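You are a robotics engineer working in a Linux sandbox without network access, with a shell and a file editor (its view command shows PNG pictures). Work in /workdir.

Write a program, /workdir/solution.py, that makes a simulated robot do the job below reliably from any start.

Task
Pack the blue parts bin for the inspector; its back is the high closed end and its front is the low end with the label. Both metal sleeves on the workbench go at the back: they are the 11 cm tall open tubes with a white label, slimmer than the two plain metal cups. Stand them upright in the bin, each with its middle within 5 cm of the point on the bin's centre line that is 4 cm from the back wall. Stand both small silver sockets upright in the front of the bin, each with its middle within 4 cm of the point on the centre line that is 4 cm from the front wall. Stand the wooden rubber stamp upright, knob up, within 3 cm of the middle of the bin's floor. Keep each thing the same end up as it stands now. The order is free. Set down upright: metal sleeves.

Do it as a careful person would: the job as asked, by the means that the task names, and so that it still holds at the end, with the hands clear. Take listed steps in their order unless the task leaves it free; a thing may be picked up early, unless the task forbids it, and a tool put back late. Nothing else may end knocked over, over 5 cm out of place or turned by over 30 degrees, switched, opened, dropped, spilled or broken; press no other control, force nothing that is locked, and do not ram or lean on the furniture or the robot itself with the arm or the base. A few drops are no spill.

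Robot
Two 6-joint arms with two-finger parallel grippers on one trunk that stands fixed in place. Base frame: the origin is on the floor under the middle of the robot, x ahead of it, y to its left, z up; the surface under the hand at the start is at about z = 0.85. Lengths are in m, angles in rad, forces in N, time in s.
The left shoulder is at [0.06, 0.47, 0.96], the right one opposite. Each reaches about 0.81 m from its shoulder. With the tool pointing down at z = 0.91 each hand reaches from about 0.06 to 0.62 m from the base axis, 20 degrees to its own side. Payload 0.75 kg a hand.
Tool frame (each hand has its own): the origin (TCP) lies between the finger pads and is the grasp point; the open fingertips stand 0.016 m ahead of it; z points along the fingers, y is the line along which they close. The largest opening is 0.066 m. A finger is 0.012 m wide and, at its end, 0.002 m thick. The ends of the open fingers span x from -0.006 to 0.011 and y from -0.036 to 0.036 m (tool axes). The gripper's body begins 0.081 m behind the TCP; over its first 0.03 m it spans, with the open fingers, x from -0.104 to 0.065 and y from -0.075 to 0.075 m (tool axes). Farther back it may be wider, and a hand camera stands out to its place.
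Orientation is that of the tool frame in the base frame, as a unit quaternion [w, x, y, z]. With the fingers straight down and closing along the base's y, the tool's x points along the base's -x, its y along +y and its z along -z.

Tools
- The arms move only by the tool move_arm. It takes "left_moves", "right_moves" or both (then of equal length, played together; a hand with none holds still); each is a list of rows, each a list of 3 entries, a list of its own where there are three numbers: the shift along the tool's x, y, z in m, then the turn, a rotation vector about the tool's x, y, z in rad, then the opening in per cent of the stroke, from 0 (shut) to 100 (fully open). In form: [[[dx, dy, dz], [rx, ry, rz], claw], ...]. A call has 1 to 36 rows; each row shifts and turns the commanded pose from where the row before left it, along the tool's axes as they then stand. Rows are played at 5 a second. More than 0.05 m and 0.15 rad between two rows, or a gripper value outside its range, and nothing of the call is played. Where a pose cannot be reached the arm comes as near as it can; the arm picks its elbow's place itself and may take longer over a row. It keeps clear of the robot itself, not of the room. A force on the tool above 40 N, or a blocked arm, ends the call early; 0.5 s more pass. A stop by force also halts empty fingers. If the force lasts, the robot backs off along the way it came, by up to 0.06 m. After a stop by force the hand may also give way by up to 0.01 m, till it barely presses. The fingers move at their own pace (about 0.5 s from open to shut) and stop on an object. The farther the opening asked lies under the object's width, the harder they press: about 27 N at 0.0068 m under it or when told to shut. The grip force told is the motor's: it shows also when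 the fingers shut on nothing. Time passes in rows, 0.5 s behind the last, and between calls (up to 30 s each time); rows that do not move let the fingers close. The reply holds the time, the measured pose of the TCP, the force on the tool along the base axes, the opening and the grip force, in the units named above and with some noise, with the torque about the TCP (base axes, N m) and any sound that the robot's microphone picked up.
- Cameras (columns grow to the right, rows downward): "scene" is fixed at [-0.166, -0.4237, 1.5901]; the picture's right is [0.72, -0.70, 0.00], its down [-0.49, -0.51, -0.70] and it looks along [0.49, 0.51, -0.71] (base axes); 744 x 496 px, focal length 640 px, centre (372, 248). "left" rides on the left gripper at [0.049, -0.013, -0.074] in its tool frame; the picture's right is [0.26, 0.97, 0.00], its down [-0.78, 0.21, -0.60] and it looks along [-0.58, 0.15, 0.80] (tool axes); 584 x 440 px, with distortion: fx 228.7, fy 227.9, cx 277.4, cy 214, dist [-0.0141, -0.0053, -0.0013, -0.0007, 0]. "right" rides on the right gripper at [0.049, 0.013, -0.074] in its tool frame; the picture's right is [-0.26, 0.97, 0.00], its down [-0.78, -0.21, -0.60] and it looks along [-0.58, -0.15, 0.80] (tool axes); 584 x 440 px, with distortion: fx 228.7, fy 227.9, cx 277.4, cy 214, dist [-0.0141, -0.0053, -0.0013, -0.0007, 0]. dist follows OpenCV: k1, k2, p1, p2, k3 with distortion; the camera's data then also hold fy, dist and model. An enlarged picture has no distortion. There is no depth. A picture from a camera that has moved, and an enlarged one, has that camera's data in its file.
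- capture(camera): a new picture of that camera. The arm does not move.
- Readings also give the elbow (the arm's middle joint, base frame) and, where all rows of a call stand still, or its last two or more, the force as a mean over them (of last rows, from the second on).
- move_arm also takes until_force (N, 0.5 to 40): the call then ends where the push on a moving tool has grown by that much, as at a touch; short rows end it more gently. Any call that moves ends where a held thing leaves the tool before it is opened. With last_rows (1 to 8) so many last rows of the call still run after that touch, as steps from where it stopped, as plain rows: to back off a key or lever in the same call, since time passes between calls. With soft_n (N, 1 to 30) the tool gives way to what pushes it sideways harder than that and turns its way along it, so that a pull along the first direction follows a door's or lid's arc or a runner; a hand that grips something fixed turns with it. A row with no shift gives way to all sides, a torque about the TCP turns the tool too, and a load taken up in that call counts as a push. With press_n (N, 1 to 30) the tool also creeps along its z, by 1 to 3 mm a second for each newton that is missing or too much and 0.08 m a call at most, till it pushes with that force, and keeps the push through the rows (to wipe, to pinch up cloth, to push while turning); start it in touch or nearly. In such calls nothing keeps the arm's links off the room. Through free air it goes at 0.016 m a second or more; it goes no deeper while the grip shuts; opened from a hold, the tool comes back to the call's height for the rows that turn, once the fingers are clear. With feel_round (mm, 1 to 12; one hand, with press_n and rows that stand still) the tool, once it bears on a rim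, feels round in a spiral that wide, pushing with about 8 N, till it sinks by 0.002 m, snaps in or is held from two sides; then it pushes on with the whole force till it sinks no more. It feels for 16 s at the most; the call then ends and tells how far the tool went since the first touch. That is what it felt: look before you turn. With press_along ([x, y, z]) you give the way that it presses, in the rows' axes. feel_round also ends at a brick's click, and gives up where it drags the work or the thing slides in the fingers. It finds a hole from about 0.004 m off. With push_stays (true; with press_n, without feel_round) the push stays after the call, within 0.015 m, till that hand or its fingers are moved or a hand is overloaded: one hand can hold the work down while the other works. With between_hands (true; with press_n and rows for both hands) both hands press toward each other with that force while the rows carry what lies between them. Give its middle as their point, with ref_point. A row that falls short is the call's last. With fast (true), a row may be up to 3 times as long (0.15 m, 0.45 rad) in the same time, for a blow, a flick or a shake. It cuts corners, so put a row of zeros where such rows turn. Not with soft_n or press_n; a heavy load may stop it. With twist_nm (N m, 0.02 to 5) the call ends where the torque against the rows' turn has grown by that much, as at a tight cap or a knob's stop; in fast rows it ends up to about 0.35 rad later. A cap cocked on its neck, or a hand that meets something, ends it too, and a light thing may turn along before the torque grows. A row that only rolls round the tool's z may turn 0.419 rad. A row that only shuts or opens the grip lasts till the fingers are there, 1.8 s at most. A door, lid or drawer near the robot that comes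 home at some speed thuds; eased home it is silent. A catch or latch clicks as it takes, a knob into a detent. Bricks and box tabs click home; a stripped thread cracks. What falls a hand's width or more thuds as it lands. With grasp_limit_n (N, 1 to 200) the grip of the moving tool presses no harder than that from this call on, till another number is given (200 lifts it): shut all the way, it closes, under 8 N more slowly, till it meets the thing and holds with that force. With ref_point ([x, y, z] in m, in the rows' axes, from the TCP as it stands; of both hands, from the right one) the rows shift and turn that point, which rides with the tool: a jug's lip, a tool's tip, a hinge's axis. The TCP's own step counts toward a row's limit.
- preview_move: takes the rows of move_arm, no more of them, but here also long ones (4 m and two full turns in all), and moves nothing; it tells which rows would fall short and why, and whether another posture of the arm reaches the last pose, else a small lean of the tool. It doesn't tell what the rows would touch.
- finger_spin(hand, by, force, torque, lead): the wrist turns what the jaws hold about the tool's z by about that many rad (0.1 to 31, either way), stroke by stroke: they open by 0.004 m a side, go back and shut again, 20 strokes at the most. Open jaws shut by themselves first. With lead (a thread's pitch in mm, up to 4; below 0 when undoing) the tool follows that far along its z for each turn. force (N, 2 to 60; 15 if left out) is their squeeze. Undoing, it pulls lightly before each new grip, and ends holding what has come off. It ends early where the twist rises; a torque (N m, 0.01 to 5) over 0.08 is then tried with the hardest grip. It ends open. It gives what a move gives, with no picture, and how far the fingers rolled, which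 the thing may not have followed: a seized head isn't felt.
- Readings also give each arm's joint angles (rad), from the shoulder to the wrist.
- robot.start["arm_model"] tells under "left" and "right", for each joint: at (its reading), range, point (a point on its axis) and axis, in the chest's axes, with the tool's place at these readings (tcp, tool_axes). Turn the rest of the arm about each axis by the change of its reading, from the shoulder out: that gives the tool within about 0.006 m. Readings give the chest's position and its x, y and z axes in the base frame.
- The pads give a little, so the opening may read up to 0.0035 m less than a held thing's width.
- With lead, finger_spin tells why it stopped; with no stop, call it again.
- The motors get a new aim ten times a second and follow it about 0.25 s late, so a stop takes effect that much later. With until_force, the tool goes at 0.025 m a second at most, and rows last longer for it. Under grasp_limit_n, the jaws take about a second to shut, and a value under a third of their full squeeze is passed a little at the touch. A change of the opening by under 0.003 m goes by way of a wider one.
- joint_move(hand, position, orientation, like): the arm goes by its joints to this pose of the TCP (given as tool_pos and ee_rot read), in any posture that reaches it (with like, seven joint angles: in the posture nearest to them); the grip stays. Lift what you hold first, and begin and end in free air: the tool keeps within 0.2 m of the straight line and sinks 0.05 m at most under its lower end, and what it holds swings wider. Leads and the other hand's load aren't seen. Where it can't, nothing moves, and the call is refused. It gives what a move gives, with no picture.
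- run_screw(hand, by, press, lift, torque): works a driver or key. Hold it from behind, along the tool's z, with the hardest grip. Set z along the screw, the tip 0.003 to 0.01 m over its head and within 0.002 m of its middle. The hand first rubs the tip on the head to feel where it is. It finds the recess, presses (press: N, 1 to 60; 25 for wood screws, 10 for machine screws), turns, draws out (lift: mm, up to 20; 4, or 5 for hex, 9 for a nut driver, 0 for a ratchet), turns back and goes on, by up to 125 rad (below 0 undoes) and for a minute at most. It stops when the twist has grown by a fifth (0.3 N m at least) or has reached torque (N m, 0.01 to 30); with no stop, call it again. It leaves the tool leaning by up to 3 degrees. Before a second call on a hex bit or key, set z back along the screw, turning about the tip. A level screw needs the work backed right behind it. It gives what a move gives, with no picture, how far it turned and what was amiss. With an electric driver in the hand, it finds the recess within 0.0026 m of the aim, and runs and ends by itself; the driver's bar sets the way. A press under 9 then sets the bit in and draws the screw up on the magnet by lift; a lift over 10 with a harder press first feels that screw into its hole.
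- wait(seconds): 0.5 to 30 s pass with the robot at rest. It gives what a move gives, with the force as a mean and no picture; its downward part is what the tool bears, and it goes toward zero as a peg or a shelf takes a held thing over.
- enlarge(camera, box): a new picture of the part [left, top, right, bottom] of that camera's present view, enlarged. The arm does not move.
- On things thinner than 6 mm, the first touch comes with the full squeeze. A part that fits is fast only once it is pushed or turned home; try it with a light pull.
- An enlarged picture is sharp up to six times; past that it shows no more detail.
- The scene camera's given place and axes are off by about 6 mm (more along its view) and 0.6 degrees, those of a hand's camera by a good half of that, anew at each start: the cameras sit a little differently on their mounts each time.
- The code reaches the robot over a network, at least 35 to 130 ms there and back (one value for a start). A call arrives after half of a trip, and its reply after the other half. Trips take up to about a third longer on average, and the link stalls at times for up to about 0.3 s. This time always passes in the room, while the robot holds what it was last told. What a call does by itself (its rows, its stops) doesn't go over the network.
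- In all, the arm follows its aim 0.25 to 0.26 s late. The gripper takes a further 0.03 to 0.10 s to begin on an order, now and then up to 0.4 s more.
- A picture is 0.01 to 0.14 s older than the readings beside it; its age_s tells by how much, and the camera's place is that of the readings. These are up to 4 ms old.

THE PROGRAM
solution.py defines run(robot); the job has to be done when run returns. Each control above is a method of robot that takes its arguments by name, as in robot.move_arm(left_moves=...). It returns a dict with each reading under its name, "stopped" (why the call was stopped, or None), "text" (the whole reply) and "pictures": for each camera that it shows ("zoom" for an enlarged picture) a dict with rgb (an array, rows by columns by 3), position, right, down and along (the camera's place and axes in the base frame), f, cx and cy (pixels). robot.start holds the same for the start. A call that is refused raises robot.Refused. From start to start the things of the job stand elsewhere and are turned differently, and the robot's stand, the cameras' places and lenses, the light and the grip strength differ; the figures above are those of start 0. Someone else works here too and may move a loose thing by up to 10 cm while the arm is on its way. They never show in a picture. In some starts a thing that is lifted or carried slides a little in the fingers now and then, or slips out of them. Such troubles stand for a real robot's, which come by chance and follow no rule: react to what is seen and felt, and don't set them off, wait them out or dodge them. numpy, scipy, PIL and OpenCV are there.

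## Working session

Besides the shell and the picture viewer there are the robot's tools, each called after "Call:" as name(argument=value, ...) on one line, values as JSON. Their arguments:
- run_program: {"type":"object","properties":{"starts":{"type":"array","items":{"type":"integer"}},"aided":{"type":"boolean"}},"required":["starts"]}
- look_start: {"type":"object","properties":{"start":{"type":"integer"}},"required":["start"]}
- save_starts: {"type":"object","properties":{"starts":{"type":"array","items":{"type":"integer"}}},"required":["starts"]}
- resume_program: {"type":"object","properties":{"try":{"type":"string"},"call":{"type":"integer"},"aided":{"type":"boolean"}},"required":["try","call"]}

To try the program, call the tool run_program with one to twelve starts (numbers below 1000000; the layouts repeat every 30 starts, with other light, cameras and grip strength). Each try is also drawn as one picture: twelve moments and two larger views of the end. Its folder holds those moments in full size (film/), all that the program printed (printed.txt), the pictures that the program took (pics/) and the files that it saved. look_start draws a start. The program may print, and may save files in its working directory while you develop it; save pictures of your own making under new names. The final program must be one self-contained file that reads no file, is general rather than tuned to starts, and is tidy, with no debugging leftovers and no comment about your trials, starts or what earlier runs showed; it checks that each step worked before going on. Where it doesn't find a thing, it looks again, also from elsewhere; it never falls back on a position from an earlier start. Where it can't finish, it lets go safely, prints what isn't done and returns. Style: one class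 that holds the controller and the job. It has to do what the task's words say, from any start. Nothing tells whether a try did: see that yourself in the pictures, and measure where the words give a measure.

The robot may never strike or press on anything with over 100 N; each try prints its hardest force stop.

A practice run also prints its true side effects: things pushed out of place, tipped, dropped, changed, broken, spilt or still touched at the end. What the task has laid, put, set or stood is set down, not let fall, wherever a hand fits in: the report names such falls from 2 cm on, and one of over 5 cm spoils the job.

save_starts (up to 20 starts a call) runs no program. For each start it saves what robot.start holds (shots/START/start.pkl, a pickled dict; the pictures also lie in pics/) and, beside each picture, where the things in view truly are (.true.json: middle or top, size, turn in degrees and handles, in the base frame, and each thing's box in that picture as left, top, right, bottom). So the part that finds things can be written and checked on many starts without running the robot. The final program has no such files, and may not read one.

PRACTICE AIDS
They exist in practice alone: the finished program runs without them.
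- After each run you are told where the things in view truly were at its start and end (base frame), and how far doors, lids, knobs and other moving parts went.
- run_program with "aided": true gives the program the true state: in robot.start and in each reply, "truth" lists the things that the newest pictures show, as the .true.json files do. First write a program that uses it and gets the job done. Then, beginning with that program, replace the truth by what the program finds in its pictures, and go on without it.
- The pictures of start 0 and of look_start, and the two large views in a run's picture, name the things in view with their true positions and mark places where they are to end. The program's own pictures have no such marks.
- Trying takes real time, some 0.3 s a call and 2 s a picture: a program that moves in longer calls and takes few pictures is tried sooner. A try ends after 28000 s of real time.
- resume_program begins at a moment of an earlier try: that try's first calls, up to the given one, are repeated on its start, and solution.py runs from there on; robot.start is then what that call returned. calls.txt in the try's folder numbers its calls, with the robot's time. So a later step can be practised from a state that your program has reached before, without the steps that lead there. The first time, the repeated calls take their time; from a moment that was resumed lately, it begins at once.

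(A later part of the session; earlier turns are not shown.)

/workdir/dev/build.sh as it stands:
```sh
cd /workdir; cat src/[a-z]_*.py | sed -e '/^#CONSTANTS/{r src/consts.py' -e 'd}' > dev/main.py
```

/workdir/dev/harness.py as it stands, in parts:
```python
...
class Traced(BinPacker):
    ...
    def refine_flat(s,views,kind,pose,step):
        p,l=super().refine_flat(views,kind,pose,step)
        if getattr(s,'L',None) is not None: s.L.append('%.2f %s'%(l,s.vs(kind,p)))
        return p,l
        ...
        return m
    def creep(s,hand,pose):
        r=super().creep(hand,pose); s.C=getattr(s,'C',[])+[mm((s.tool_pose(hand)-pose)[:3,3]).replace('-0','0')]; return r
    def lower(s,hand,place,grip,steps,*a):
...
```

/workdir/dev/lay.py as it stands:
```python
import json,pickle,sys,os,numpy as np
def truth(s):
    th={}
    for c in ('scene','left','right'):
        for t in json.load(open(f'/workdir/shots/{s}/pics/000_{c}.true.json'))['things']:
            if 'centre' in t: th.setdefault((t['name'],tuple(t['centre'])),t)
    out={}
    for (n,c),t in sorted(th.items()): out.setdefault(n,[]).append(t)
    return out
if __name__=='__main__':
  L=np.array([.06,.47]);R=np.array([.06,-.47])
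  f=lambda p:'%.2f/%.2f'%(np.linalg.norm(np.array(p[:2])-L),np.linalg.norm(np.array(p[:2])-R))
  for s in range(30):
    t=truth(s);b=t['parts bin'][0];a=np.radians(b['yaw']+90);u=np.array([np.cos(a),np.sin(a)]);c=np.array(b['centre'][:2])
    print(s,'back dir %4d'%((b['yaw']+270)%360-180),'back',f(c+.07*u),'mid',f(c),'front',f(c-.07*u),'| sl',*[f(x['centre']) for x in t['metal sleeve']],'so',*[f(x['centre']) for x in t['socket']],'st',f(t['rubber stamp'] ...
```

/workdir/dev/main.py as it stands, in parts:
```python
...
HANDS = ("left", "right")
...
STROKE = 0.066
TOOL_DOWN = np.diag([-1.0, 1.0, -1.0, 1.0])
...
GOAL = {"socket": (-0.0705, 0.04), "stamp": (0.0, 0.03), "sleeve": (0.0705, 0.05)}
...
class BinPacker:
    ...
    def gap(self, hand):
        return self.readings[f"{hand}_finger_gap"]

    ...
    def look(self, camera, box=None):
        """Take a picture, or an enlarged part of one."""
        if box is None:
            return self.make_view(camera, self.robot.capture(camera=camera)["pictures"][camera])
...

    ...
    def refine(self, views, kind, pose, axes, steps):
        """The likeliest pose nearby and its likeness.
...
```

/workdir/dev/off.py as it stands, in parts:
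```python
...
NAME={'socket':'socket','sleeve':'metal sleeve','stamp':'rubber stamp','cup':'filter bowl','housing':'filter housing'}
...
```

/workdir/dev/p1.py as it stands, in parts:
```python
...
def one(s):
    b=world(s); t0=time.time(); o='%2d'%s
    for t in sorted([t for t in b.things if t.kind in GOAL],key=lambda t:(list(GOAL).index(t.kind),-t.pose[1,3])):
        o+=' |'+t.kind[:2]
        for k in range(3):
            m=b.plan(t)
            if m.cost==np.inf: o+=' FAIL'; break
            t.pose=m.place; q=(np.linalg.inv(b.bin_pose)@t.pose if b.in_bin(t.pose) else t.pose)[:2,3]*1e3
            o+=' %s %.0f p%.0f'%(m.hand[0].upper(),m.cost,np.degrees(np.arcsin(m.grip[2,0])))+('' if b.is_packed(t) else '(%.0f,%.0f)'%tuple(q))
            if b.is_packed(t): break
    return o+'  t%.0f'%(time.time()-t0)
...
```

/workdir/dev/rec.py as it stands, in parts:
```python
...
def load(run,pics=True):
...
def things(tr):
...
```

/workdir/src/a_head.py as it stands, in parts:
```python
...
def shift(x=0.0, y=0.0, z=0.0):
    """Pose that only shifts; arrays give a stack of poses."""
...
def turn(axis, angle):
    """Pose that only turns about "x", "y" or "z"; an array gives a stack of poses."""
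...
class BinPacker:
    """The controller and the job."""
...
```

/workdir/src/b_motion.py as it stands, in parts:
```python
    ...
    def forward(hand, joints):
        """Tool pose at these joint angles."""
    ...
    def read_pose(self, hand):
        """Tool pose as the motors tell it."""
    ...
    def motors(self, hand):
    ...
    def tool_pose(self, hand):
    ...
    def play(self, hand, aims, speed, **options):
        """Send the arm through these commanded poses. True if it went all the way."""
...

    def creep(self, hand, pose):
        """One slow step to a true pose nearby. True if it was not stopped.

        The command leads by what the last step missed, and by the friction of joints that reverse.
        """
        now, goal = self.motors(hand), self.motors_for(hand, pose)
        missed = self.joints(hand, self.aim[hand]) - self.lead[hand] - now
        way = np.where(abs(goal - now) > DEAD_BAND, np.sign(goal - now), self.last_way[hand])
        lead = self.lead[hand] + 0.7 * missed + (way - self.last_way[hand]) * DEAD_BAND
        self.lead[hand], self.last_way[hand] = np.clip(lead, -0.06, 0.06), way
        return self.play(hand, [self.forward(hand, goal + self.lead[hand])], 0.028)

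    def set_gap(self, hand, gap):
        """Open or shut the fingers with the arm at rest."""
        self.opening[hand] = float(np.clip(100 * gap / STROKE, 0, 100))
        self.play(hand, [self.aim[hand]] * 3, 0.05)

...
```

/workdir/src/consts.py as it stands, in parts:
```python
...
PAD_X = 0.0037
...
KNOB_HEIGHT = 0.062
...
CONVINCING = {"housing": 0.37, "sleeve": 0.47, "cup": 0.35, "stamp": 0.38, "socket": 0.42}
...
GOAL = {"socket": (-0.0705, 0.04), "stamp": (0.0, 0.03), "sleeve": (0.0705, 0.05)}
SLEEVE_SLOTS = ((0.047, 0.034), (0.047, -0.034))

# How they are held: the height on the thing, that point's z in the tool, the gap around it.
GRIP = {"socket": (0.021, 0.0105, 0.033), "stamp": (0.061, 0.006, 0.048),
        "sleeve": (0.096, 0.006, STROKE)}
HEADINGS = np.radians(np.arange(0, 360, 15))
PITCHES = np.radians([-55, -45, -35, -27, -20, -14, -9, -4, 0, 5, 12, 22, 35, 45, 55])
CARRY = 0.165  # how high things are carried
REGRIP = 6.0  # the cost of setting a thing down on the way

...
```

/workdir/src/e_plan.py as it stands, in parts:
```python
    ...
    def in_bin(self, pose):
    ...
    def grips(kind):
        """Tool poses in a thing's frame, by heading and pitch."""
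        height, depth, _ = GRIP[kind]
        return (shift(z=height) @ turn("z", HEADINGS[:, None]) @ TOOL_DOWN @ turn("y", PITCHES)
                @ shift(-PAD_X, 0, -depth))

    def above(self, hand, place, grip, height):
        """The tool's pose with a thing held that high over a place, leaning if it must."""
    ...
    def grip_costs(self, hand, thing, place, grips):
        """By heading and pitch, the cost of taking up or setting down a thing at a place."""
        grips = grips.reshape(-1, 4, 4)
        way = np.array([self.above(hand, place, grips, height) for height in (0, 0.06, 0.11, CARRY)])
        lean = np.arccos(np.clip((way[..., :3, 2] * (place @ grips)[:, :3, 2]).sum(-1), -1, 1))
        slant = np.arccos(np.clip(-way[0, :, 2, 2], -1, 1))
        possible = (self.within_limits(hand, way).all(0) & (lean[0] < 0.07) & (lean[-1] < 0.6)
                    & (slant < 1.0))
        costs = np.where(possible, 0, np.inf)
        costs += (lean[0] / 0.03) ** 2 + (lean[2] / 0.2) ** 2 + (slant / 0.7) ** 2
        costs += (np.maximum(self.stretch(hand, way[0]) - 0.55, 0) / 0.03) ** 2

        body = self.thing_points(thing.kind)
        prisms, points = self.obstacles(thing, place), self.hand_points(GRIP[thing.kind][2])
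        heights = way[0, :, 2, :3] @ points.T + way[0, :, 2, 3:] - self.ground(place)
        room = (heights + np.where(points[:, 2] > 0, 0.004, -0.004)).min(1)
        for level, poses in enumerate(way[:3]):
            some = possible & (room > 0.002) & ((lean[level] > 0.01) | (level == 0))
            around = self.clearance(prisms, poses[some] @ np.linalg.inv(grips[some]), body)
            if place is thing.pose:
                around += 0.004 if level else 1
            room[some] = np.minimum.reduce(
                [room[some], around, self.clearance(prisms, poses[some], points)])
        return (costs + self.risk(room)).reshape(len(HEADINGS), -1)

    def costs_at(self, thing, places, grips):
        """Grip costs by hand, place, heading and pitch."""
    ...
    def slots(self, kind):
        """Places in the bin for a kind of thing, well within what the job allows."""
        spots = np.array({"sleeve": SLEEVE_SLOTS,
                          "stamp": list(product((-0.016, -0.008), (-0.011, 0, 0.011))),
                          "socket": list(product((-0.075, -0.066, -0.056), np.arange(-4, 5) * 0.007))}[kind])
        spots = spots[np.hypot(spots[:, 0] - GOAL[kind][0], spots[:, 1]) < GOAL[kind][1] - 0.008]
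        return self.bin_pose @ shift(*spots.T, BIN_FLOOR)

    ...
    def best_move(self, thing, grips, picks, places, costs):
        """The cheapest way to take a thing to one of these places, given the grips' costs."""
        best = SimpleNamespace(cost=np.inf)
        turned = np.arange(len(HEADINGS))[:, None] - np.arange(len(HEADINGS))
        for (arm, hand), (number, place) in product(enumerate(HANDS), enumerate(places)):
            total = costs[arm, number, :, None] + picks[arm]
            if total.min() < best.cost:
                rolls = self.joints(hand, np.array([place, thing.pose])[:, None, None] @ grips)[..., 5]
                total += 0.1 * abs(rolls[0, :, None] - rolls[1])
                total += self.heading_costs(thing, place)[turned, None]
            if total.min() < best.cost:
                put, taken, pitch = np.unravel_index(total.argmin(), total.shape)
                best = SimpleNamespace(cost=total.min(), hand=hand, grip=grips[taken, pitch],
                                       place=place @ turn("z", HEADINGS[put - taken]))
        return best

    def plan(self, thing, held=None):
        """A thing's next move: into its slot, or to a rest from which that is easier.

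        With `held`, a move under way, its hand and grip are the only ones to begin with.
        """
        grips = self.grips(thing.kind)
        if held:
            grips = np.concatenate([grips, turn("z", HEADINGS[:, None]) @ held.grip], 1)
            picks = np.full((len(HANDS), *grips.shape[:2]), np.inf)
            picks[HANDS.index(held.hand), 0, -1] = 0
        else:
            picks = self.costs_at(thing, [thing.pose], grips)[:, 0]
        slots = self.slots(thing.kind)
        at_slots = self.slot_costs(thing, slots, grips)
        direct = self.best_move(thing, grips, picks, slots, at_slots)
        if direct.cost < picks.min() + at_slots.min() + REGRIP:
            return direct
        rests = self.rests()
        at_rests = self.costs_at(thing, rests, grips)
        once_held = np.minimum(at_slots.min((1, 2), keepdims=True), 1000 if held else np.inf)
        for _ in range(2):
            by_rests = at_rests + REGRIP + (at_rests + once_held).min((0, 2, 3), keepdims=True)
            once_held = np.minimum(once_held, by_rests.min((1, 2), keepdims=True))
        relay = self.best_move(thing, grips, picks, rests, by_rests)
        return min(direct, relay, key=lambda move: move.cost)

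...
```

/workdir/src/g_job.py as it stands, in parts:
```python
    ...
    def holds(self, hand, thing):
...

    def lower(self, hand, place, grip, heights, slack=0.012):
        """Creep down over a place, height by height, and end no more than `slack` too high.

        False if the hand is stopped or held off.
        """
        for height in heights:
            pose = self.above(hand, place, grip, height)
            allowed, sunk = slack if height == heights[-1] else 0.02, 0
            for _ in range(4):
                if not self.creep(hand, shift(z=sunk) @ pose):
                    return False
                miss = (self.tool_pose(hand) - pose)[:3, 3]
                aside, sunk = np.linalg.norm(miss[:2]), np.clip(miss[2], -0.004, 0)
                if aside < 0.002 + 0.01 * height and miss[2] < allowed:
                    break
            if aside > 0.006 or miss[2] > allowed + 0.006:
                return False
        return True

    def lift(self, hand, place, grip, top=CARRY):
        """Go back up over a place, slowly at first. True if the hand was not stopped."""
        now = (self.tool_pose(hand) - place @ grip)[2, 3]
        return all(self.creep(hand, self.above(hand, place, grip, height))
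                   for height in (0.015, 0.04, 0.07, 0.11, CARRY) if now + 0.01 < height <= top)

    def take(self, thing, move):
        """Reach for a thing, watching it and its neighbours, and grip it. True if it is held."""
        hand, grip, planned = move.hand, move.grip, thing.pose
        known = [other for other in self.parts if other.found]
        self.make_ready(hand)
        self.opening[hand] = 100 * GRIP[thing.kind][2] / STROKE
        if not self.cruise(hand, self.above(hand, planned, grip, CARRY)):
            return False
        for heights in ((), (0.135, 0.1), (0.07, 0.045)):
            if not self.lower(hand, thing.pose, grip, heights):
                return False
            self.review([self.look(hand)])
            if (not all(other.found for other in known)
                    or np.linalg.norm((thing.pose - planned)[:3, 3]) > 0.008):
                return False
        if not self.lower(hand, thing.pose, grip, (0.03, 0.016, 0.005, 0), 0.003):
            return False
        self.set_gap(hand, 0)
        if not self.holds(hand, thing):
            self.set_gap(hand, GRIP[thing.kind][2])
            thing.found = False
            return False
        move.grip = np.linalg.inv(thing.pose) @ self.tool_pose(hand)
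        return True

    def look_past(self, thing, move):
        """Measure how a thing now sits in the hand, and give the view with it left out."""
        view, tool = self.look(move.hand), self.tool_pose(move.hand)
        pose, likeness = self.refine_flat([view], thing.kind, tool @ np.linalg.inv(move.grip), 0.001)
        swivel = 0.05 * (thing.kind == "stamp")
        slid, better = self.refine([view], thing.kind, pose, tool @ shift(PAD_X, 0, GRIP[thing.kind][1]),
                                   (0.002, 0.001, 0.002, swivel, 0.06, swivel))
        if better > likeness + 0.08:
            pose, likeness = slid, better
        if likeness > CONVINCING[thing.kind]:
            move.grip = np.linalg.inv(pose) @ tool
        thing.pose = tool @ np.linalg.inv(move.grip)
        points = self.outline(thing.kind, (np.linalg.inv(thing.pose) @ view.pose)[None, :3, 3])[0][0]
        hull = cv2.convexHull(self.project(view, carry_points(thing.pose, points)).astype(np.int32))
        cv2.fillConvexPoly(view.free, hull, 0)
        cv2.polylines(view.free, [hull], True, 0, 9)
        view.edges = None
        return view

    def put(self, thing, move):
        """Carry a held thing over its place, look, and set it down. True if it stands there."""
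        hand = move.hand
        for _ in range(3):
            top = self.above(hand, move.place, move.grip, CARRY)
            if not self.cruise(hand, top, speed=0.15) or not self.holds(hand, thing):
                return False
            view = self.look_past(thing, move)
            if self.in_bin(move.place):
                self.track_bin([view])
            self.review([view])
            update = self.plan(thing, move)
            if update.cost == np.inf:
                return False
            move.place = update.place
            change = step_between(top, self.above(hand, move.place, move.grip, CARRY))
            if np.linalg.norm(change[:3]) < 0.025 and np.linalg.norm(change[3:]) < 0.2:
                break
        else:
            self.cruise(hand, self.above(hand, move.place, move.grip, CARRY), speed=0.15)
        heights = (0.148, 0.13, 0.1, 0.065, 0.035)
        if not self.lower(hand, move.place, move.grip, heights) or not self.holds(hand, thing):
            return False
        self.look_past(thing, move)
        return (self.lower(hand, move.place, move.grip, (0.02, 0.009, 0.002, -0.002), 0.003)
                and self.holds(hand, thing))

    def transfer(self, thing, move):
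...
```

```bash
cd /workdir && cat > dev/slide.py <<'EOF'
from off import *
# how the held thing sits in the tool from call to call (aided runs)
for run in sorted(g for a in sys.argv[1:] for g in glob.glob('runs/%s*'%a)):
    L=load(run,False); b=BinPacker(SimpleNamespace(start=L[0][2])); held=None; out=[]
    for i,(n,kw,r) in enumerate(L):
        if n!='move_arm': continue
        h='left' if 'left_moves' in kw else 'right'; b.readings=r; t=b.read_pose(h); T=things(r.get('truth',[]))
        if kw[h+'_moves'][-1][2]>0: held=None; continue
        C=[(k,c) for k in GOAL for c in T.get(NAME[k],[]) if held is None or k==held[0]]
        if not C: continue
        k,c=min(C,key=lambda kc:np.linalg.norm(kc[1]['centre']-t[:3,3])); rel=(c['centre']-t[:3,3])@t[:3,:3]
        if held is None: held=[k,rel]; out.append('%s%d(F%.0f)'%(k[:2],i,r[h+'_finger_force']))
        d=t[:3,:3]@(rel-held[1])
        if np.linalg.norm(d)>.0035 and np.linalg.norm(held[1])<.07: out.append('[%d d=%s tilt%s gap%.0f z%.0f]'%(i,np.round(d*1e3).astype(int),c['tilt'],1e3*b.gap(h),1e3*(c['foot_top_z'][0]-.85))); held[1]=rel
    print(run[5:],' '.join(out))
EOF
python dev/slide.py 008 009 010 012
```

```text
008_start33 so9(F33) so30(F33) sl54(F33) sl76(F33) sl101(F32) sl123(F33) st145(F33) st166(F34)
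008_start34 so11(F33) [12 d=[ 1 -3  0] tilt1 gap18 z152] [20 d=[-1  4  0] tilt0 gap18 z0] so33(F33) [34 d=[ 4 -7  1] tilt1 gap17 z155] [36 d=[-3  4 -1] tilt1 gap17 z46] sl55(F33) sl77(F33) [78 d=[ 124  -40 -176] tilt90 gap19 z-2] st105(F33) st128(F33)
008_start48 so10(F30) so32(F30) sl55(F30) sl77(F32) sl102(F31) sl126(F30) st149(F30) st174(F31)
008_start51 so9(F27) so28(F27) sl49(F27) sl72(F27) sl94(F27) sl115(F27) [116 d=[4 0 1] tilt4 gap5 z144] [118 d=[10 -1  1] tilt14 gap3 z40] st141(F27) st164(F27)
009_start34 
009_start36 sl13(F33) sl34(F33) sl54(F33) sl76(F33) sl94(F32) sl114(F33) sl132(F33) sl152(F33)
009_start37 sl11(F33) sl31(F33) [32 d=[-2  3  0] tilt1 gap58 z149] [38 d=[ 3 -3  1] tilt1 gap58 z0] sl51(F33) sl71(F33) [75 d=[-1  2 -3] tilt1 gap58 z21] sl92(F33) [95 d=[ 0  1 -5] tilt2 gap58 z41] sl117(F32) [118 d=[-4  3 -1] tilt4 gap58 z124] [121 d=[ 3 -3  1] tilt1 gap58 z19] sl142(F33) sl167(F32) [170 d=[-1  0 -6] tilt1 gap58 z27]
009_start47 
009_start51 sl10(F27) sl30(F26) [31 d=[ -20  101 -176] tilt90 gap0 z-3]
009_start59 sl12(F34) [13 d=[-1  3 -5] tilt1 gap58 z140] [22 d=[ 0 -4  0] tilt0 gap58 z0] sl36(F33) [37 d=[-2  3  0] tilt2 gap58 z139] [41 d=[ 3 -3  0] tilt0 gap58 z10] sl56(F33) [57 d=[ 0 -1 -6] tilt1 gap58 z151] sl80(F33) sl104(F34) [105 d=[-2  3 -4] tilt1 gap58 z139] [112 d=[ 0 -4  0] tilt1 gap58 z0] sl126(F33) [127 d=[-3  4  0] tilt2 gap58 z143] [133 d=[ 3 -3  0] tilt0 gap58 z1] sl146(F33) [147 d=[-2  3  0] tilt2 gap58 z144] [149 d=[ 2 -1 -4] tilt2 gap58 z39] sl168(F33) [169 d=[ -50   68 -184] tilt90 gap0 z-11]
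010_start0 so70(F27) [75 d=[ 2  9 -3] tilt20 gap16 z164] [76 d=[ 5 -1  1] tilt13 gap16 z169] so149(F27) [154 d=[ 3  4 -1] tilt1 gap16 z170] st206(F27) [213 d=[ 4  2 -1] tilt11 gap30 z166] [223 d=[-2  0  3] tilt3 gap28 z67] sl348(F27) [351 d=[ 57  75 -93] tilt84 gap0 z-10] sl433(F27) [438 d=[-2 14  3] tilt10 gap59 z164] [441 d=[-2 13  1] tilt13 gap59 z163] [449 d=[ 2 12  1] tilt9 gap59 z152] [451 d=[-3 12  1] tilt12 gap58 z148] [468 d=[-1  1 13] tilt5 gap59 z28] [475 d=[3 0 3] tilt12 gap58 z161]
010_start1 so62(F33) [67 d=[-6 -2  1] tilt21 gap16 z165] [70 d=[-4 -4 -1] tilt16 gap16 z158] [71 d=[-1 -4 -1] tilt1 gap16 z160] [73 d=[-6 -3  2] tilt22 gap16 z169] so114(F33) [119 d=[ 3  8 -1] tilt1 gap16 z171] st168(F32) [172 d=[-3 -2  0] tilt1 gap29 z156] sl287(F24) sl315(F33) [320 d=[-1 -6  8] tilt12 gap59 z162] sl368(F32) [373 d=[ 2 12  2] tilt12 gap59 z163] [377 d=[-3  0 -2] tilt0 gap59 z138] [407 d=[ 0 -1  6] tilt2 gap60 z31] [409 d=[-1 -3  9] tilt15 gap59 z17] [410 d=[ 1 -1  4] tilt15 gap59 z17] [411 d=[-1 -2  4] tilt15 gap58 z17]
010_start2 so87(F33) [91 d=[ 2 -1 -5] tilt8 gap18 z136] [94 d=[-12  -7  -1] tilt1 gap18 z152] [106 d=[2 3 0] tilt4 gap18 z6] so127(F33) [131 d=[-3  2  1] tilt1 gap18 z157] [132 d=[-11  -8   0] tilt0 gap18 z169] st163(F33) sl203(F33) [208 d=[ 1  1 -7] tilt14 gap58 z153] [217 d=[ 1  0 -7] tilt12 gap58 z121] [239 d=[ 0  1 -7] tilt7 gap58 z110] [241 d=[  8 -36   2] tilt28 gap58 z129] [254 d=[-2  4  0] tilt27 gap58 z-2] [255 d=[ 1 -2  7] tilt29 gap58 z-2] [257 d=[ 2 -5  4] tilt34 gap58 z135] sl338(F32) [343 d=[-1 -5  0] tilt1 gap60 z168] [360 d=[0 4 0] tilt2 gap60 z19]
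010_start3 so59(F24) so170(F24) [172 d=[  1   1 -35] tilt0 gap0 z0] [174 d=[  -1    0 -134] tilt0 gap0 z0] so190(F24) [195 d=[ 4 -5  2] tilt0 gap16 z168] st335(F24) [340 d=[ 1 -8 -5] tilt30 gap30 z131] [341 d=[ 6 -1 -1] tilt2 gap30 z149] [362 d=[-3  1 -2] tilt3 gap30 z103] sl474(F24) [495 d=[ 3 -2 -2] tilt1 gap58 z149] sl547(F25) [552 d=[ 4 -6  0] tilt11 gap59 z159]
012_start0 so58(F27) so99(F27) [105 d=[-1  4  0] tilt0 gap18 z169] st137(F27) [139 d=[  0  -1 -10] tilt2 gap30 z25] [142 d=[ 3  2 -1] tilt2 gap30 z155] sl201(F27) [207 d=[ 9  2 -1] tilt1 gap58 z150] sl238(F27)
012_start1 so58(F33) [63 d=[-3 -3 -1] tilt0 gap18 z164] [66 d=[-8  2 -5] tilt8 gap18 z153] [78 d=[-1  2  3] tilt0 gap18 z0] [80 d=[ 0 -1  5] tilt0 gap18 z0] so101(F33) [107 d=[-6 -3  4] tilt13 gap16 z168] so139(F33) [145 d=[ 2  8 -1] tilt1 gap16 z170] st177(F33) [182 d=[-3 -3  0] tilt0 gap30 z165] sl214(F33) [219 d=[-2 -4  0] tilt1 gap59 z166] sl252(F33) [258 d=[-2  6  0] tilt4 gap59 z169]
012_start2 so57(F33) [72 d=[-1  1 -3] tilt6 gap17 z11] so97(F33) [101 d=[ -1   1 -12] tilt1 gap16 z97] [103 d=[ 0 -6  1] tilt2 gap15 z154] [105 d=[  -7  136 -145] tilt0 gap0 z4] st175(F33) sl212(F33) sl250(F33) [256 d=[-1 -5  2] tilt10 gap60 z159] [258 d=[-13  -6  -4] tilt9 gap59 z156] [261 d=[-11 -10  -3] tilt9 gap59 z154]
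012_start3 so58(F24) so98(F24) [112 d=[-3 -1 -2] tilt1 gap18 z24] so135(F24) [137 d=[  0  -1 -14] tilt3 gap16 z24] [139 d=[ 10 -87 -86] tilt84 gap0 z-5] st220(F24) [222 d=[  1  -1 -14] tilt1 gap29 z17] [226 d=[ 1 -9 -4] tilt36 gap28 z124] [227 d=[ 6 -2 -2] tilt3 gap28 z131] [229 d=[14 15  5] tilt45 gap27 z132] [241 d=[2 4 3] tilt64 gap27 z-2] [242 d=[ 32  29 -22] tilt89 gap0 z-1] sl316(F24) sl353(F24)
```

```bash
cd /workdir && python - <<'EOF'
p='src/consts.py'; s=open(p).read()
a=s.index('# How they are held'); b=s.index('HEADINGS =')
s=s[:a]+'''# Ways to hold them, the deepest first: a height on the thing, its z in the tool, and a cost.
HOLDS = {"socket": ((0.013, 0.008, 0), (0.015, 0.01, 3), (0.017, 0.0125, 8)),
         "stamp": ((KNOB_HEIGHT, -0.014, 0), (KNOB_HEIGHT, -0.005, 3), (KNOB_HEIGHT, 0.008, 8)),
         "sleeve": ((0.078, 0.005, 0), (0.094, 0.006, 5))}
OPEN_GAP = {"socket": 0.033, "stamp": 0.048, "sleeve": STROKE}
'''+s[b:]
open(p,'w').write(s)
p='src/e_plan.py'; s=open(p).read()
s=s.replace('''        """Tool poses in a thing's frame, by heading and pitch."""
        height, depth, _ = GRIP[kind]
        return (shift(z=height) @ turn("z", HEADINGS[:, None]) @ TOOL_DOWN @ turn("y", PITCHES)
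                @ shift(-PAD_X, 0, -depth))
''','''        """Tool poses in a thing's frame, by heading and style, and each style's own cost."""
        pitch, height, depth, cost = np.array(
            [(pitch, *hold) for hold in HOLDS[kind] for pitch in PITCHES]).T
        return (shift(z=height) @ turn("z", HEADINGS[:, None]) @ TOOL_DOWN @ turn("y", pitch)
                @ shift(-PAD_X, 0, -depth)), cost
''')
s=s.replace("GRIP[thing.kind][2]","OPEN_GAP[thing.kind]")
s=s.replace("""        room = (heights + np.where(points[:, 2] > 0, 0.004, -0.004)).min(1)
""","""        room = (heights[:, points[:, 2] < -0.01].min(1) - 0.004) * (heights.min(1) > 0.0005)
""")
s=s.replace("""                total += 0.1 * abs(rolls[0, :, None] - rolls[1])
""","""                total += abs(rolls[0, :, None] - rolls[1]) * (0.2 + 2 * abs(grips[0, :, 2, 0]))
""")
s=s.replace("        grips = self.grips(thing.kind)\n","        grips, style_costs = self.grips(thing.kind)\n").replace("[thing.pose], grips)[:, 0]\n","[thing.pose], grips)[:, 0] + style_costs\n")
s=s.replace("""            picks[HANDS.index(held.hand), 0, -1] = 0
""","""            picks[HANDS.index(held.hand), 0, -1] = 0
            style_costs = np.r_[style_costs + REGRIP, 1000]
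""")
a=s.index("        if direct.cost < picks.min()"); b=s.index("        relay = self")
s=s[:a]+'''        if direct.cost < picks.min() + (at_slots + style_costs).min() + REGRIP:
            return direct
        rests = self.rests()
        at_rests = self.costs_at(thing, rests, grips)
        once_held = np.minimum(at_slots.min((1, 2), keepdims=True), 1000 if held else np.inf)
        for _ in range(2):
            onward = (at_rests + style_costs + once_held).min((0, 2, 3), keepdims=True)
            by_rests = at_rests + REGRIP + onward
            once_held = np.minimum(once_held, by_rests.min((1, 2), keepdims=True))
'''+s[b:]
s=s.replace("heading and pitch","heading and style").replace("put, taken, pitch =","put, taken, style =").replace("grips[taken, pitch]","grips[taken, style]")
open(p,'w').write(s)
p='dev/p1.py'; s=open(p).read()
s=s.replace("o+=' %s %.0f p%.0f'%(m.hand[0].upper(),m.cost,np.degrees(np.arcsin(m.grip[2,0])))","G,c=b.grips(t.kind); hold=abs(G-m.grip).sum((2,3)).min(0).argmin()//len(PITCHES)\n            o+=' %s %.0f p%.0f%s'%(m.hand[0].upper(),m.cost,np.degrees(np.arcsin(m.grip[2,0])),'*'*hold)")
open(p,'w').write(s)
EOF
sh dev/build.sh; time python dev/p1.py
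```

```text
 0 |so L 11 p5 |so R 3 p-9 |st L 8 p22* |sl L 10 p-4(300,90) R 5 p22 |sl R 7 p22*  t6
 1 |so L 3 p-14 |so R 1 p-4 |st L 3 p22 |sl L 8 p-35 |sl R 7 p12*  t3
 2 |so R 3 p-9 |so R 1 p-4 |st L 5 p22 |sl L 10 p0(300,60) R 5 p22 |sl R 7 p22*  t4
 3 |so L 9 p12(300,60) R 2 p-9 |so R 1 p-4 |st L 8 p-9(300,30) R 2 p0 |sl L 10 p12(300,90) R 5 p22 |sl R 7 p22*  t8
 4 |so L 10 p-20(270,30) R 3 p-14 |so R 1 p-4 |st L 7 p-4(270,30) R 2 p0 |sl R 6 p-27 |sl R 7 p12*  t8
 5 |so R 1 p-9 |so R 2 p-4 |st L 7 p-4(270,30) R 2 p0 |sl R 7 p-27 |sl R 7 p12*  t4
 6 |so R 2 p-14 |so R 1 p-9 |st R 5 p22 |sl R 4 p22 |sl R 7 p12*  t2
 7 |so L 16 p22(330,210) L 10 p-9(20,-20) R 1 p-4 |so R 3 p-14 |st L 5 p12 |sl L 9 p0* |sl R 8 p22*  t7
 8 |so L 2 p-14 |so R 1 p-4 |st L 3 p12 |sl L 7 p-27 |sl R 8 p22*  t3
 9 |so R 8 p-9* |so R 1 p-4 |st L 8 p-4(270,30) R 2 p0 |sl L 9 p0(270,90) R 5 p-27 |sl R 8 p12*  t8
10 |so R 2 p-14 |so R 1 p-4 |st L 7 p-4(270,30) R 2 p0 |sl L 8 p-35 |sl R 7 p12*  t5
11 |so R 2 p-14 |so R 1 p-4 |st L 9 p-9(300,30) R 5 p-4 |sl L 9 p0(300,90) R 4 p22 |sl R 8 p12*  t6
12 |so R 18 p-55(270,60) R 3 p-9 |so R 2 p-4 |st L 8 p0(270,90) R 6 p-14 |sl R 8 p22* |sl R 7 p12*  t7
13 |so L 10 p-20(300,90) R 4 p-14 |so R 1 p-4 |st L 7 p22 |sl L 9 p35* |sl R 7 p12*  t11
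14 |so R 5 p-14 |so R 1 p-4 |st L 10 p-9(270,60) R 5 p0 |sl L 9 p0(270,90) R 4 p22 |sl R 8 p12*  t7
15 |so R 3 p-9 |so R 7 p-9* |st L 8 p-4(270,60) R 3 p5 |sl L 9 p0(300,90) R 4 p22 |sl R 7 p12*  t7
16 |so L 1 p-4 |so R 2 p-9 |st L 2 p12 |sl L 5 p-27 |sl R 7 p22*  t3
17 |so R 14 p-45(360,-300) R 3 p-9 |so R 2 p0 |st L 18 p0(360,180) R 17 p55(360,-330) R 2 p0 |sl L 14 p-20* |sl R 10 p-27*  t8
18 |so L 27 p12(300,120) R 21 p-55(330,-240) R 1 p-4 |so R 1 p-9 |st L 8 p22* |sl L 9 p35* |sl R 7 p12*  t10
19 |so R 1 p-4 |so R 1 p-9 |st L 7 p-4(270,30) R 2 p0 |sl R 8 p-35 |sl R 7 p12*  t4
20 |so R 5 p-14 |so R 1 p-4 |st L 8 p-9(300,30) R 3 p5 |sl R 8 p-27 |sl R 7 p12*  t4
21 |so R 2 p-14 |so R 1 p-9 |st L 7 p5(270,30) R 2 p0 |sl R 7 p-27 |sl R 7 p12*  t5
22 |so R 2 p-14 |so R 3 p-14 |st L 8 p-9(300,30) R 3 p0 |sl L 9 p12(300,60) R 3 p22 |sl R 7 p12*  t5
23 |so L 6 p-9 |so R 1 p-9 |st L 3 p22 |sl L 7 p-27 |sl R 7 p12*  t3
24 |so R 10 p22(300,-360) R 1 p-4 |so R 1 p-9 |st L 9 p22(270,30) R 3 p0 |sl R 5 p22 |sl R 7 p12*  t6
25 |so R 2 p0 |so R 2 p-4 |st R 7 p12 |sl R 6 p-27 |sl R 7 p12*  t3
26 |so R 2 p-14 |so R 2 p-14 |st L 7 p0(330,0) R 1 p-4 |sl R 4 p22 |sl R 7 p12*  t4
27 |so R 11 p22(420,-330) R 2 p-14 |so R 1 p-14 |st L 13 p-9(300,60) R 9 p22* |sl L 11 p0(300,120) R 6 p22 |sl R 7 p12*  t9
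28 |so R 6 p-9 |so R 1 p-9 |st L 9 p-4(300,30) R 4 p0 |sl R 8 p-35 |sl R 7 p12*  t4
29 |so L 4 p-14 |so R 1 p-9 |st L 1 p5 |sl L 3 p22 |sl R 7 p22*  t2
real	1m25.191s
user	2m29.029s
sys	0m14.833s
```

```bash
cd /workdir && python - <<'EOF'
p='src/consts.py'; s=open(p).read()
s=s.replace("(0.015, 0.01, 3), (0.017, 0.0125, 8))","(0.015, 0.01, 4), (0.017, 0.0125, 14))").replace("(KNOB_HEIGHT, 0.008, 8)","(KNOB_HEIGHT, 0.008, 14)").replace("((0.078, 0.005, 0), (0.094, 0.006, 5))","((0.078, 0.005, 0), (0.086, 0.005, 1.5), (0.094, 0.006, 5))")
s=s.replace("REGRIP = 6.0","REGRIP = 10.0").replace("SLEEVE_SLOTS = ((0.047, 0.034), (0.047, -0.034))\n",'''SLOTS = {"socket": ((-0.075, -0.066, -0.056), np.arange(-4, 5) * 0.007),
         "stamp": ((-0.016, -0.008), (-0.011, 0, 0.011)), "sleeve": ((0.045,), (-0.034, 0.034))}
''')
open(p,'w').write(s)
p='src/e_plan.py'; s=open(p).read()
a=s.index('        spots = np.array({"sleeve"'); b=s.index("        spots = spots[np.hypot")
s=s[:a]+"        spots = np.array(list(product(*SLOTS[kind])))\n"+s[b:]
s=s.replace("""        at_rests = self.costs_at(thing, rests, grips)
""","""        near_edge = [10 * max(0.33 - rest[0, 3], 0) * (not self.in_bin(rest)) for rest in rests]
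        at_rests = self.costs_at(thing, rests, grips) + np.reshape(near_edge, (-1, 1, 1))
""")
open(p,'w').write(s)
p='src/b_motion.py'; s=open(p).read()
s=s.replace("def creep(self, hand, pose):","def creep(self, hand, pose, speed=0.03):").replace("goal + self.lead[hand])], 0.028)","goal + self.lead[hand])], speed)")
s=s.replace('''    def set_gap(''','''    def relax(self, hand, lead):
        """Stop pressing: command the pose that the hand has got to, with a lead fit for free air."""
        self.lead[hand] = lead
        self.play(hand, [self.forward(hand, self.motors(hand) + lead)], 0.03)

    def set_gap(''')
open(p,'w').write(s)
p='src/g_job.py'; s=open(p).read()
s=s.replace("GRIP[thing.kind][2]","OPEN_GAP[thing.kind]")
s=s.replace("self.creep(hand, self.above(hand, place, grip, height))\n","self.creep(hand, self.above(hand, place, grip, height), 0.025 + height / 2)\n")
s=s.replace("self.creep(hand, shift(z=sunk) @ pose)","self.creep(hand, shift(z=sunk) @ pose, 0.022 + height / 5)")
s=s.replace("allowed, sunk = slack if height == heights[-1] else 0.02, 0","allowed, sunk = min(0.003 + 0.3 * abs(height), 0.02), 0").replace("def lower(self, hand, place, grip, heights, slack=0.012):","def lower(self, hand, place, grip, heights):")
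s=s.replace('''"""Creep down over a place, height by height, and end no more than `slack` too high.

        False if the hand is stopped or held off.
        """''','''"""Creep down over a place, height by height. False if the hand is stopped or held off."""''').replace("(0.03, 0.016, 0.005, 0), 0.003):","(0.04, 0.022, 0.007, 0)):").replace("((), (0.135, 0.1), (0.07, 0.045))","((), (0.135, 0.105), (0.08, 0.058))")
a=s.index('    def look_past('); b=s.index('        thing.pose = tool @')
s=s[:a]+'''    def look_past(self, thing, move):
        """Measure how a thing now sits in the hand, and give the view with it left out."""
        view, tool = self.look(move.hand), self.tool_pose(move.hand)
        believed, pads = tool @ np.linalg.inv(move.grip), tool @ shift(PAD_X, 0, 0.005)
        pose, likeness = self.refine_flat([view], thing.kind, believed, 0.001)
        drop, across, swing = np.array(list(product(
            np.arange(-0.008, 0.032, 0.002), np.arange(-2, 3) * 0.002, np.arange(-6, 7) * 0.07))).T
        slides = shift(z=-drop) @ pads @ shift(across) @ turn("y", swing) @ np.linalg.inv(pads) @ believed
        swivel = 0.05 * (thing.kind == "stamp")
        slid, better = self.refine(
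            [view], thing.kind, slides[self.likeness([view], thing.kind, slides).argmax()], pads,
            (0.001, 0.001, 0.001, swivel, 0.04, swivel))
        if better > likeness + 0.05:
            pose, likeness = slid, better
        if likeness > CONVINCING[thing.kind]:
            move.grip = np.linalg.inv(pose) @ tool
'''+s[b:]
s=s.replace("""        return (self.lower(hand, move.place, move.grip, (0.02, 0.009, 0.002, -0.002), 0.003)
                and self.holds(hand, thing))
""","""        lead = self.lead[hand]
        landed = self.lower(hand, move.place, move.grip, (0.02, 0.009, 0.002, -0.002))
        self.relax(hand, lead)
        if not landed and self.holds(hand, thing):
            self.look_past(thing, move)
            landed = np.linalg.norm((thing.pose - move.place)[:3, 3]) < 0.007
        return landed and self.holds(hand, thing)
""")
open(p,'w').write(s)
p='dev/harness.py'; s=open(p).read()
s=s.replace("def creep(s,hand,pose):\n        r=super().creep(hand,pose)","def creep(s,hand,pose,*a):\n        r=super().creep(hand,pose,*a)")
open(p,'w').write(s)
EOF
sh dev/build.sh; python dev/p1.py 0 1 2 3 7 12 17 18
```

```text
multiprocessing.pool.RemoteTraceback: 
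"""
Traceback (most recent call last):
  File "/workdir/dev/p1.py", line 14, in one
    m=b.plan(t)
  File "/workdir/dev/main.py", line 972, in plan
    at_slots = self.slot_costs(thing, slots, grips)
  File "/workdir/dev/main.py", line 925, in slot_costs
    costs += (np.hypot(spots[:, 0] - centre, spots[:, 1])[:, None, None] / allowed) ** 4
ValueError: non-broadcastable output operand with shape (2,0) doesn't match the broadcast shape (0,2,0)
"""

The above exception was the direct cause of the following exception:

Traceback (most recent call last):
  File "/workdir/dev/p1.py", line 23, in <module>
    for o in Pool(2).imap(one,[int(a) for a in sys.argv[1:]] or range(30)): print(o)
             ~~~~~~~~~~~~^^^^^^^^^^^^^^^^^^^^^^^^^^^^^^^^^^^^^^^^^^^^^^^^^
ValueError: non-broadcastable output operand with shape (2,0) doesn't match the broadcast shape (0,2,0)
```

Call:
run_program(starts=[2,3,4,5,6,7], aided=true)

```text
start 2: the program ran to its end; ended at 369 s after 233 calls; force stops 0; side effects: stamp tipped; stamp was dropped, not set down; rubber stamp was let fall 15 cm into its place; picture: runs/013_start2/film.png
truly, at the start (base frame, m): socket middle [0.264, 0.022, 0.864], turned 67.0 degrees; parts bin top [0.321, -0.098, 0.854], turned -95.0 degrees; socket middle [0.282, -0.405, 0.864], turned -138.0 degrees; rubber stamp middle [0.417, 0.259, 0.889], turned -90.0 degrees; metal sleeve middle [0.388, 0.184, 0.905], turned 178.0 degrees; metal sleeve middle [0.369, -0.281, 0.905], turned 75.0 degrees; parts bin middle [0.321, -0.098, 0.912], turned -95.0 degrees; filter housing middle [0.605, 0.165, 0.995], turned -86.0 degrees; scouring pad middle [0.545, -0.255, 0.855]; filter bowl middle [0.54, 0.375, 0.91], turned -90.0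 degrees
truly, at the end (base frame, m): socket middle [0.262, -0.121, 0.868], turned 62.0 degrees; parts bin top [0.321, -0.1, 0.854], turned -95.0 degrees; socket middle [0.266, -0.079, 0.868], turned -81.0 degrees; rubber stamp middle [0.27, -0.054, 0.87], turned -113.0 degrees; metal sleeve middle [0.388, 0.184, 0.905], turned 178.0 degrees; metal sleeve middle [0.369, -0.281, 0.905], turned 75.0 degrees; parts bin middle [0.321, -0.1, 0.912], turned -95.0 degrees; scouring pad middle [0.545, -0.255, 0.855]; filter bowl middle [0.54, 0.375, 0.91], turned -90.0 degrees; sponge middle [0.54, 0.52, 0.866]
0) T0; 164 put failed stamp; 165 heard: thud; 171 find_again True stamp(252,-61,893) err(-15,-10,23) T89; 173 lost stamp(252,-61,893) err(-15,-10,23) T89; 173 take failed stamp; 203 find_again False stamp(252,-61,893) err(-15,-10,23) T89; 233 find_again False stamp(252,-61,893) err(-15,-10,23) T89; ", line 42, in plan
    m=super().plan(thing,held)
  File "/workdir/dev/main.py", line 972, in plan
    at_slots = self.slot_costs(thing, slots, grips)
  File "/workdir/dev/main.py", line 925, in slot_costs
    costs += (np.hypot(spots[:, 0] - centre, spots[:, 1])[:, None, None] / allowed) ** 4
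ValueError: non-broadcastable output operand with shape (2,0) doesn't match the broadcast shape (0,2,0)

ValueError: non-broadcastable output operand with shape (2,0) doesn't match the broadcast shape (0,2,0) cpu 30

start 3: the program ran to its end; ended at 122 s after 69 calls; force stops 0; side effects: socket is still touched; picture: runs/013_start3/film.png
truly, at the start (base frame, m): socket middle [0.326, 0.043, 0.864], turned 97.0 degrees; parts bin top [0.42, -0.1, 0.854], turned -90.0 degrees; socket middle [0.327, -0.393, 0.864], turned 121.0 degrees; rubber stamp middle [0.298, 0.122, 0.889], turned -90.0 degrees; metal sleeve middle [0.417, 0.025, 0.905], turned 94.0 degrees; metal sleeve middle [0.493, -0.31, 0.905], turned -3.0 degrees; parts bin middle [0.42, -0.1, 0.912], turned -90.0 degrees; scouring pad middle [0.595, -0.255, 0.855]; filter housing middle [0.655, 0.165, 0.995], turned -86.0 degrees
truly, at the end (base frame, m): socket middle [0.354, -0.091, 1.029], turned 49.0 degrees; parts bin top [0.42, -0.1, 0.854], turned -90.0 degrees; socket middle [0.327, -0.393, 0.864], turned 121.0 degrees; rubber stamp middle [0.298, 0.122, 0.889], turned -90.0 degrees; metal sleeve middle [0.417, 0.025, 0.905], turned 94.0 degrees; metal sleeve middle [0.493, -0.31, 0.905], turned -3.0 degrees; parts bin middle [0.42, -0.1, 0.912], turned -90.0 degrees; scouring pad middle [0.595, -0.255, 0.855]; filter housing middle [0.655, 0.165, 0.995], turned -86.0 degrees; filter bowl middle [0.59, 0.375, 0.91], turned -90.0 degrees; sponge middle [0.59, 0.52, 0.866]
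64 no plan socket True; 64 put failed socket; 67 no plan socket True; 67 put failed socket; 69 no plan socket True; 69 put failed socket; 
          ~~~~~~~~~^^
  File "/workdir/dev/harness.py", line 69, in step
    def step(s): s.snap(); return super().step()
                                  ~~~~~~~~~~~~^^
  File "/workdir/dev/main.py", line 1277, in step
    self.transfer(thing, move)
    ~~~~~~~~~~~~~^^^^^^^^^^^^^
  File "/workdir/dev/main.py", line 1247, in transfer
    raise RuntimeError("cannot put")
RuntimeError: cannot put

RuntimeError: cannot put cpu 27

start 4: the program ran to its end; ended at 454 s after 306 calls; force stops 0; side effects: none; picture: runs/013_start4/film.png
truly, at the start (base frame, m): socket middle [0.264, -0.001, 0.864], turned -12.0 degrees; parts bin top [0.37, -0.1, 0.854], turned -90.0 degrees; socket middle [0.284, -0.315, 0.864], turned -127.0 degrees; rubber stamp middle [0.365, 0.315, 0.889], turned -90.0 degrees; metal sleeve middle [0.388, 0.065, 0.905], turned 88.0 degrees; metal sleeve middle [0.434, -0.32, 0.905], turned 83.0 degrees; parts bin middle [0.37, -0.1, 0.912], turned -90.0 degrees; scouring pad middle [0.545, -0.255, 0.855]; filter housing middle [0.605, 0.165, 0.995], turned -86.0 degrees; filter bowl middle [0.54, 0.375, 0.91], turned -90.0 degrees; dust cap middle [0.57, -0.53, 0.858], turned -90.0 degrees; sander trigger middle [0.751, -0.293, 0.902], turned to -0.0 degrees (shut 0.0, open 6.0); belt sander middle [0.669, -0.332, 0.868], turned -90.0 degrees
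truly, at the end (base frame, m): socket middle [0.316, -0.085, 0.868], turned 114.0 degrees; socket middle [0.314, -0.12, 0.868], turned -112.0 degrees; rubber stamp middle [0.363, -0.097, 0.893], turned 109.0 degrees; metal sleeve middle [0.388, 0.065, 0.905], turned 88.0 degrees; metal sleeve middle [0.434, -0.32, 0.905], turned 83.0 degrees; parts bin middle [0.37, -0.1, 0.912], turned -90.0 degrees; scouring pad middle [0.545, -0.255, 0.855]; filter housing middle [0.605, 0.165, 0.995], turned -86.0 degrees; filter bowl middle [0.54, 0.375, 0.91], turned -90.0 degrees; sponge middle [0.54, 0.52, 0.866]
truly, parts that move: sander trigger turns from 0 (shut) to 6 (open) degrees: -0 at the start, -0 to -0 on the way, -0 at the end
222 take failed stamp; 234 find_again True stamp(298,90,889) err(2,1,0) T0; 249 take failed stamp; 261 find_again True stamp(298,90,889) err(1,0,0) T0; 289  in hand (-3,-0,11) 9 deg stamp(369,-107,941) tilt9 err(0,-1,7) T4; ", line 42, in plan
    m=super().plan(thing,held)
  File "/workdir/dev/main.py", line 972, in plan
    at_slots = self.slot_costs(thing, slots, grips)
  File "/workdir/dev/main.py", line 925, in slot_costs
    costs += (np.hypot(spots[:, 0] - centre, spots[:, 1])[:, None, None] / allowed) ** 4
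ValueError: non-broadcastable output operand with shape (2,0) doesn't match the broadcast shape (0,2,0)

ValueError: non-broadcastable output operand with shape (2,0) doesn't match the broadcast shape (0,2,0) cpu 41

start 5: the program ran to its end; ended at 334 s after 229 calls; force stops 0; side effects: none; picture: runs/013_start5/film.png
truly, at the start (base frame, m): socket middle [0.276, 0.055, 0.864], turned -124.0 degrees; parts bin top [0.348, -0.124, 0.854], turned 88.0 degrees; socket middle [0.29, -0.387, 0.864], turned -111.0 degrees; rubber stamp middle [0.391, 0.224, 0.889], turned -90.0 degrees; metal sleeve middle [0.425, 0.05, 0.905], turned -5.0 degrees; metal sleeve middle [0.345, -0.318, 0.905], turned 1.0 degrees; parts bin middle [0.348, -0.124, 0.912], turned 88.0 degrees; scouring pad middle [0.545, -0.305, 0.855]; filter housing middle [0.605, 0.115, 0.995], turned -86.0 degrees; filter bowl middle [0.54, 0.325, 0.91], turned -90.0 degrees
truly, at the end (base frame, m): socket middle [0.406, -0.101, 0.868], turned -149.0 degrees; parts bin top [0.348, -0.124, 0.854], turned 88.0 degrees; socket middle [0.405, -0.141, 0.868], turned 145.0 degrees; rubber stamp middle [0.356, -0.126, 0.893], turned -123.0 degrees; metal sleeve middle [0.425, 0.05, 0.905], turned -5.0 degrees; metal sleeve middle [0.345, -0.318, 0.905], turned 1.0 degrees; parts bin middle [0.348, -0.124, 0.912], turned 88.0 degrees; scouring pad middle [0.545, -0.305, 0.855]; filter housing middle [0.605, 0.115, 0.995], turned -86.0 degrees; filter bowl middle [0.54, 0.325, 0.91], turned -90.0 degrees
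truly, parts that move: sander trigger turns from 0 (shut) to 6 (open) degrees: -0 at the start, -0 to -0 on the way, -0 at the end
175 take failed stamp; 187 find_again True stamp(300,28,889) err(0,-3,0) T0; ", line 42, in plan
    m=super().plan(thing,held)
  File "/workdir/dev/main.py", line 972, in plan
    at_slots = self.slot_costs(thing, slots, grips)
  File "/workdir/dev/main.py", line 925, in slot_costs
    costs += (np.hypot(spots[:, 0] - centre, spots[:, 1])[:, None, None] / allowed) ** 4
ValueError: non-broadcastable output operand with shape (2,0) doesn't match the broadcast shape (0,2,0)

ValueError: non-broadcastable output operand with shape (2,0) doesn't match the broadcast shape (0,2,0) cpu 29

start 6: the program ran to its end; ended at 321 s after 234 calls; force stops 1, the hardest at 40 N; side effects: none; picture: runs/013_start6/film.png
truly, at the start (base frame, m): socket middle [0.313, -0.021, 0.864], turned 109.0 degrees; parts bin top [0.42, -0.15, 0.854], turned -90.0 degrees; socket middle [0.319, -0.441, 0.864], turned -61.0 degrees; rubber stamp middle [0.32, 0.111, 0.889], turned -90.0 degrees; metal sleeve middle [0.416, -0.001, 0.905], turned -14.0 degrees; metal sleeve middle [0.374, -0.364, 0.905], turned 172.0 degrees; parts bin middle [0.42, -0.15, 0.912], turned -90.0 degrees; sponge middle [0.59, 0.47, 0.866]; filter bowl middle [0.59, 0.325, 0.91], turned -90.0 degrees; nut middle [0.642, 0.59, 0.868], turned -50.0 degrees; scouring pad middle [0.595, -0.305, 0.855]; nut middle [0.642, 0.628, 0.868], turned -90.0 degrees; steel parts dish middle [0.65, 0.61, 0.871], turned -90.0 degrees; nut middle [0.662, 0.609, 0.868], turned -70.0 degrees; filter bowl middle [0.7, 0.34, 0.91], turned -90.0 degrees
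truly, at the end (base frame, m): socket middle [0.363, -0.178, 0.868], turned 65.0 degrees; parts bin top [0.42, -0.151, 0.854], turned -90.0 degrees; socket middle [0.365, -0.128, 0.868], turned -35.0 degrees; rubber stamp middle [0.413, -0.15, 0.893], turned -93.0 degrees; metal sleeve middle [0.416, -0.001, 0.905], turned -14.0 degrees; metal sleeve middle [0.374, -0.364, 0.905], turned 172.0 degrees; parts bin middle [0.42, -0.151, 0.912], turned -90.0 degrees; scouring pad middle [0.595, -0.305, 0.855]; filter housing middle [0.655, 0.115, 0.995], turned -86.0 degrees; sponge middle [0.59, 0.47, 0.866]; filter bowl middle [0.59, 0.325, 0.91], turned -90.0 degrees
truly, parts that move: sander trigger turns from 0 (shut) to 6 (open) degrees: -0 at the start, -0 to -0 on the way, -0 at the end
40 N; 227 stops so far: 1, the hardest at 40 N; 228 stops so far: 1, the hardest at 40 N; 229 stops so far: 1, the hardest at 40 N; 230 stops so far: 1, the hardest at 40 N; 231 stops so far: 1, the hardest at 40 N; 233 stops so far: 1, the hardest at 40 N; 234 stops so far: 1, the hardest at 40 N; ", line 42, in plan
    m=super().plan(thing,held)
  File "/workdir/dev/main.py", line 972, in plan
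    at_slots = self.slot_costs(thing, slots, grips)
  File "/workdir/dev/main.py", line 925, in slot_costs
    costs += (np.hypot(spots[:, 0] - centre, spots[:, 1])[:, None, None] / allowed) ** 4
ValueError: non-broadcastable output operand with shape (2,0) doesn't match the broadcast shape (0,2,0)

ValueError: non-broadcastable output operand with shape (2,0) doesn't match the broadcast shape (0,2,0) cpu 29

start 7: the program ran to its end; ended at 384 s after 272 calls; force stops 0; side effects: none; picture: runs/013_start7/film.png
truly, at the start (base frame, m): socket middle [0.272, 0.126, 0.864], turned -1.0 degrees; parts bin top [0.323, -0.046, 0.854], turned 10.0 degrees; socket middle [0.263, -0.23, 0.864], turned 126.0 degrees; rubber stamp middle [0.306, 0.349, 0.889], turned -90.0 degrees; metal sleeve middle [0.366, 0.133, 0.905], turned -99.0 degrees; metal sleeve middle [0.358, -0.229, 0.905], turned 176.0 degrees; parts bin middle [0.323, -0.046, 0.912], turned 10.0 degrees; scouring pad middle [0.545, -0.205, 0.855]; filter housing middle [0.605, 0.215, 0.995], turned -86.0 degrees
truly, at the end (base frame, m): socket middle [0.311, -0.104, 0.868], turned -47.0 degrees; socket middle [0.356, -0.094, 0.868], turned 137.0 degrees; rubber stamp middle [0.337, -0.054, 0.893], turned -108.0 degrees; metal sleeve middle [0.366, 0.133, 0.905], turned -99.0 degrees; metal sleeve middle [0.358, -0.229, 0.905], turned 176.0 degrees; parts bin middle [0.323, -0.046, 0.912], turned 10.0 degrees; scouring pad middle [0.545, -0.205, 0.855]; filter housing middle [0.605, 0.215, 0.995], turned -86.0 degrees; dust cap middle [0.57, -0.48, 0.858], turned -90.0 degrees
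truly, parts that move: sander trigger turns from 0 (shut) to 6 (open) degrees: -0 at the start, -0 to -0 on the way, -0 at the end
155  in hand (1,4,7) 5 deg socket(314,-100,911) tilt5 err(2,-0,2) T4; 179 lost socket(261,-228,864) err(-42,32,0) T0; 179 take failed socket; 187 find_again True socket(303,-261,864) err(-1,-1,0) T0; 232 take failed stamp; ", line 42, in plan
    m=super().plan(thing,held)
  File "/workdir/dev/main.py", line 972, in plan
    at_slots = self.slot_costs(thing, slots, grips)
  File "/workdir/dev/main.py", line 925, in slot_costs
    costs += (np.hypot(spots[:, 0] - centre, spots[:, 1])[:, None, None] / allowed) ** 4
ValueError: non-broadcastable output operand with shape (2,0) doesn't match the broadcast shape (0,2,0)

ValueError: non-broadcastable output operand with shape (2,0) doesn't match the broadcast shape (0,2,0) cpu 37
```

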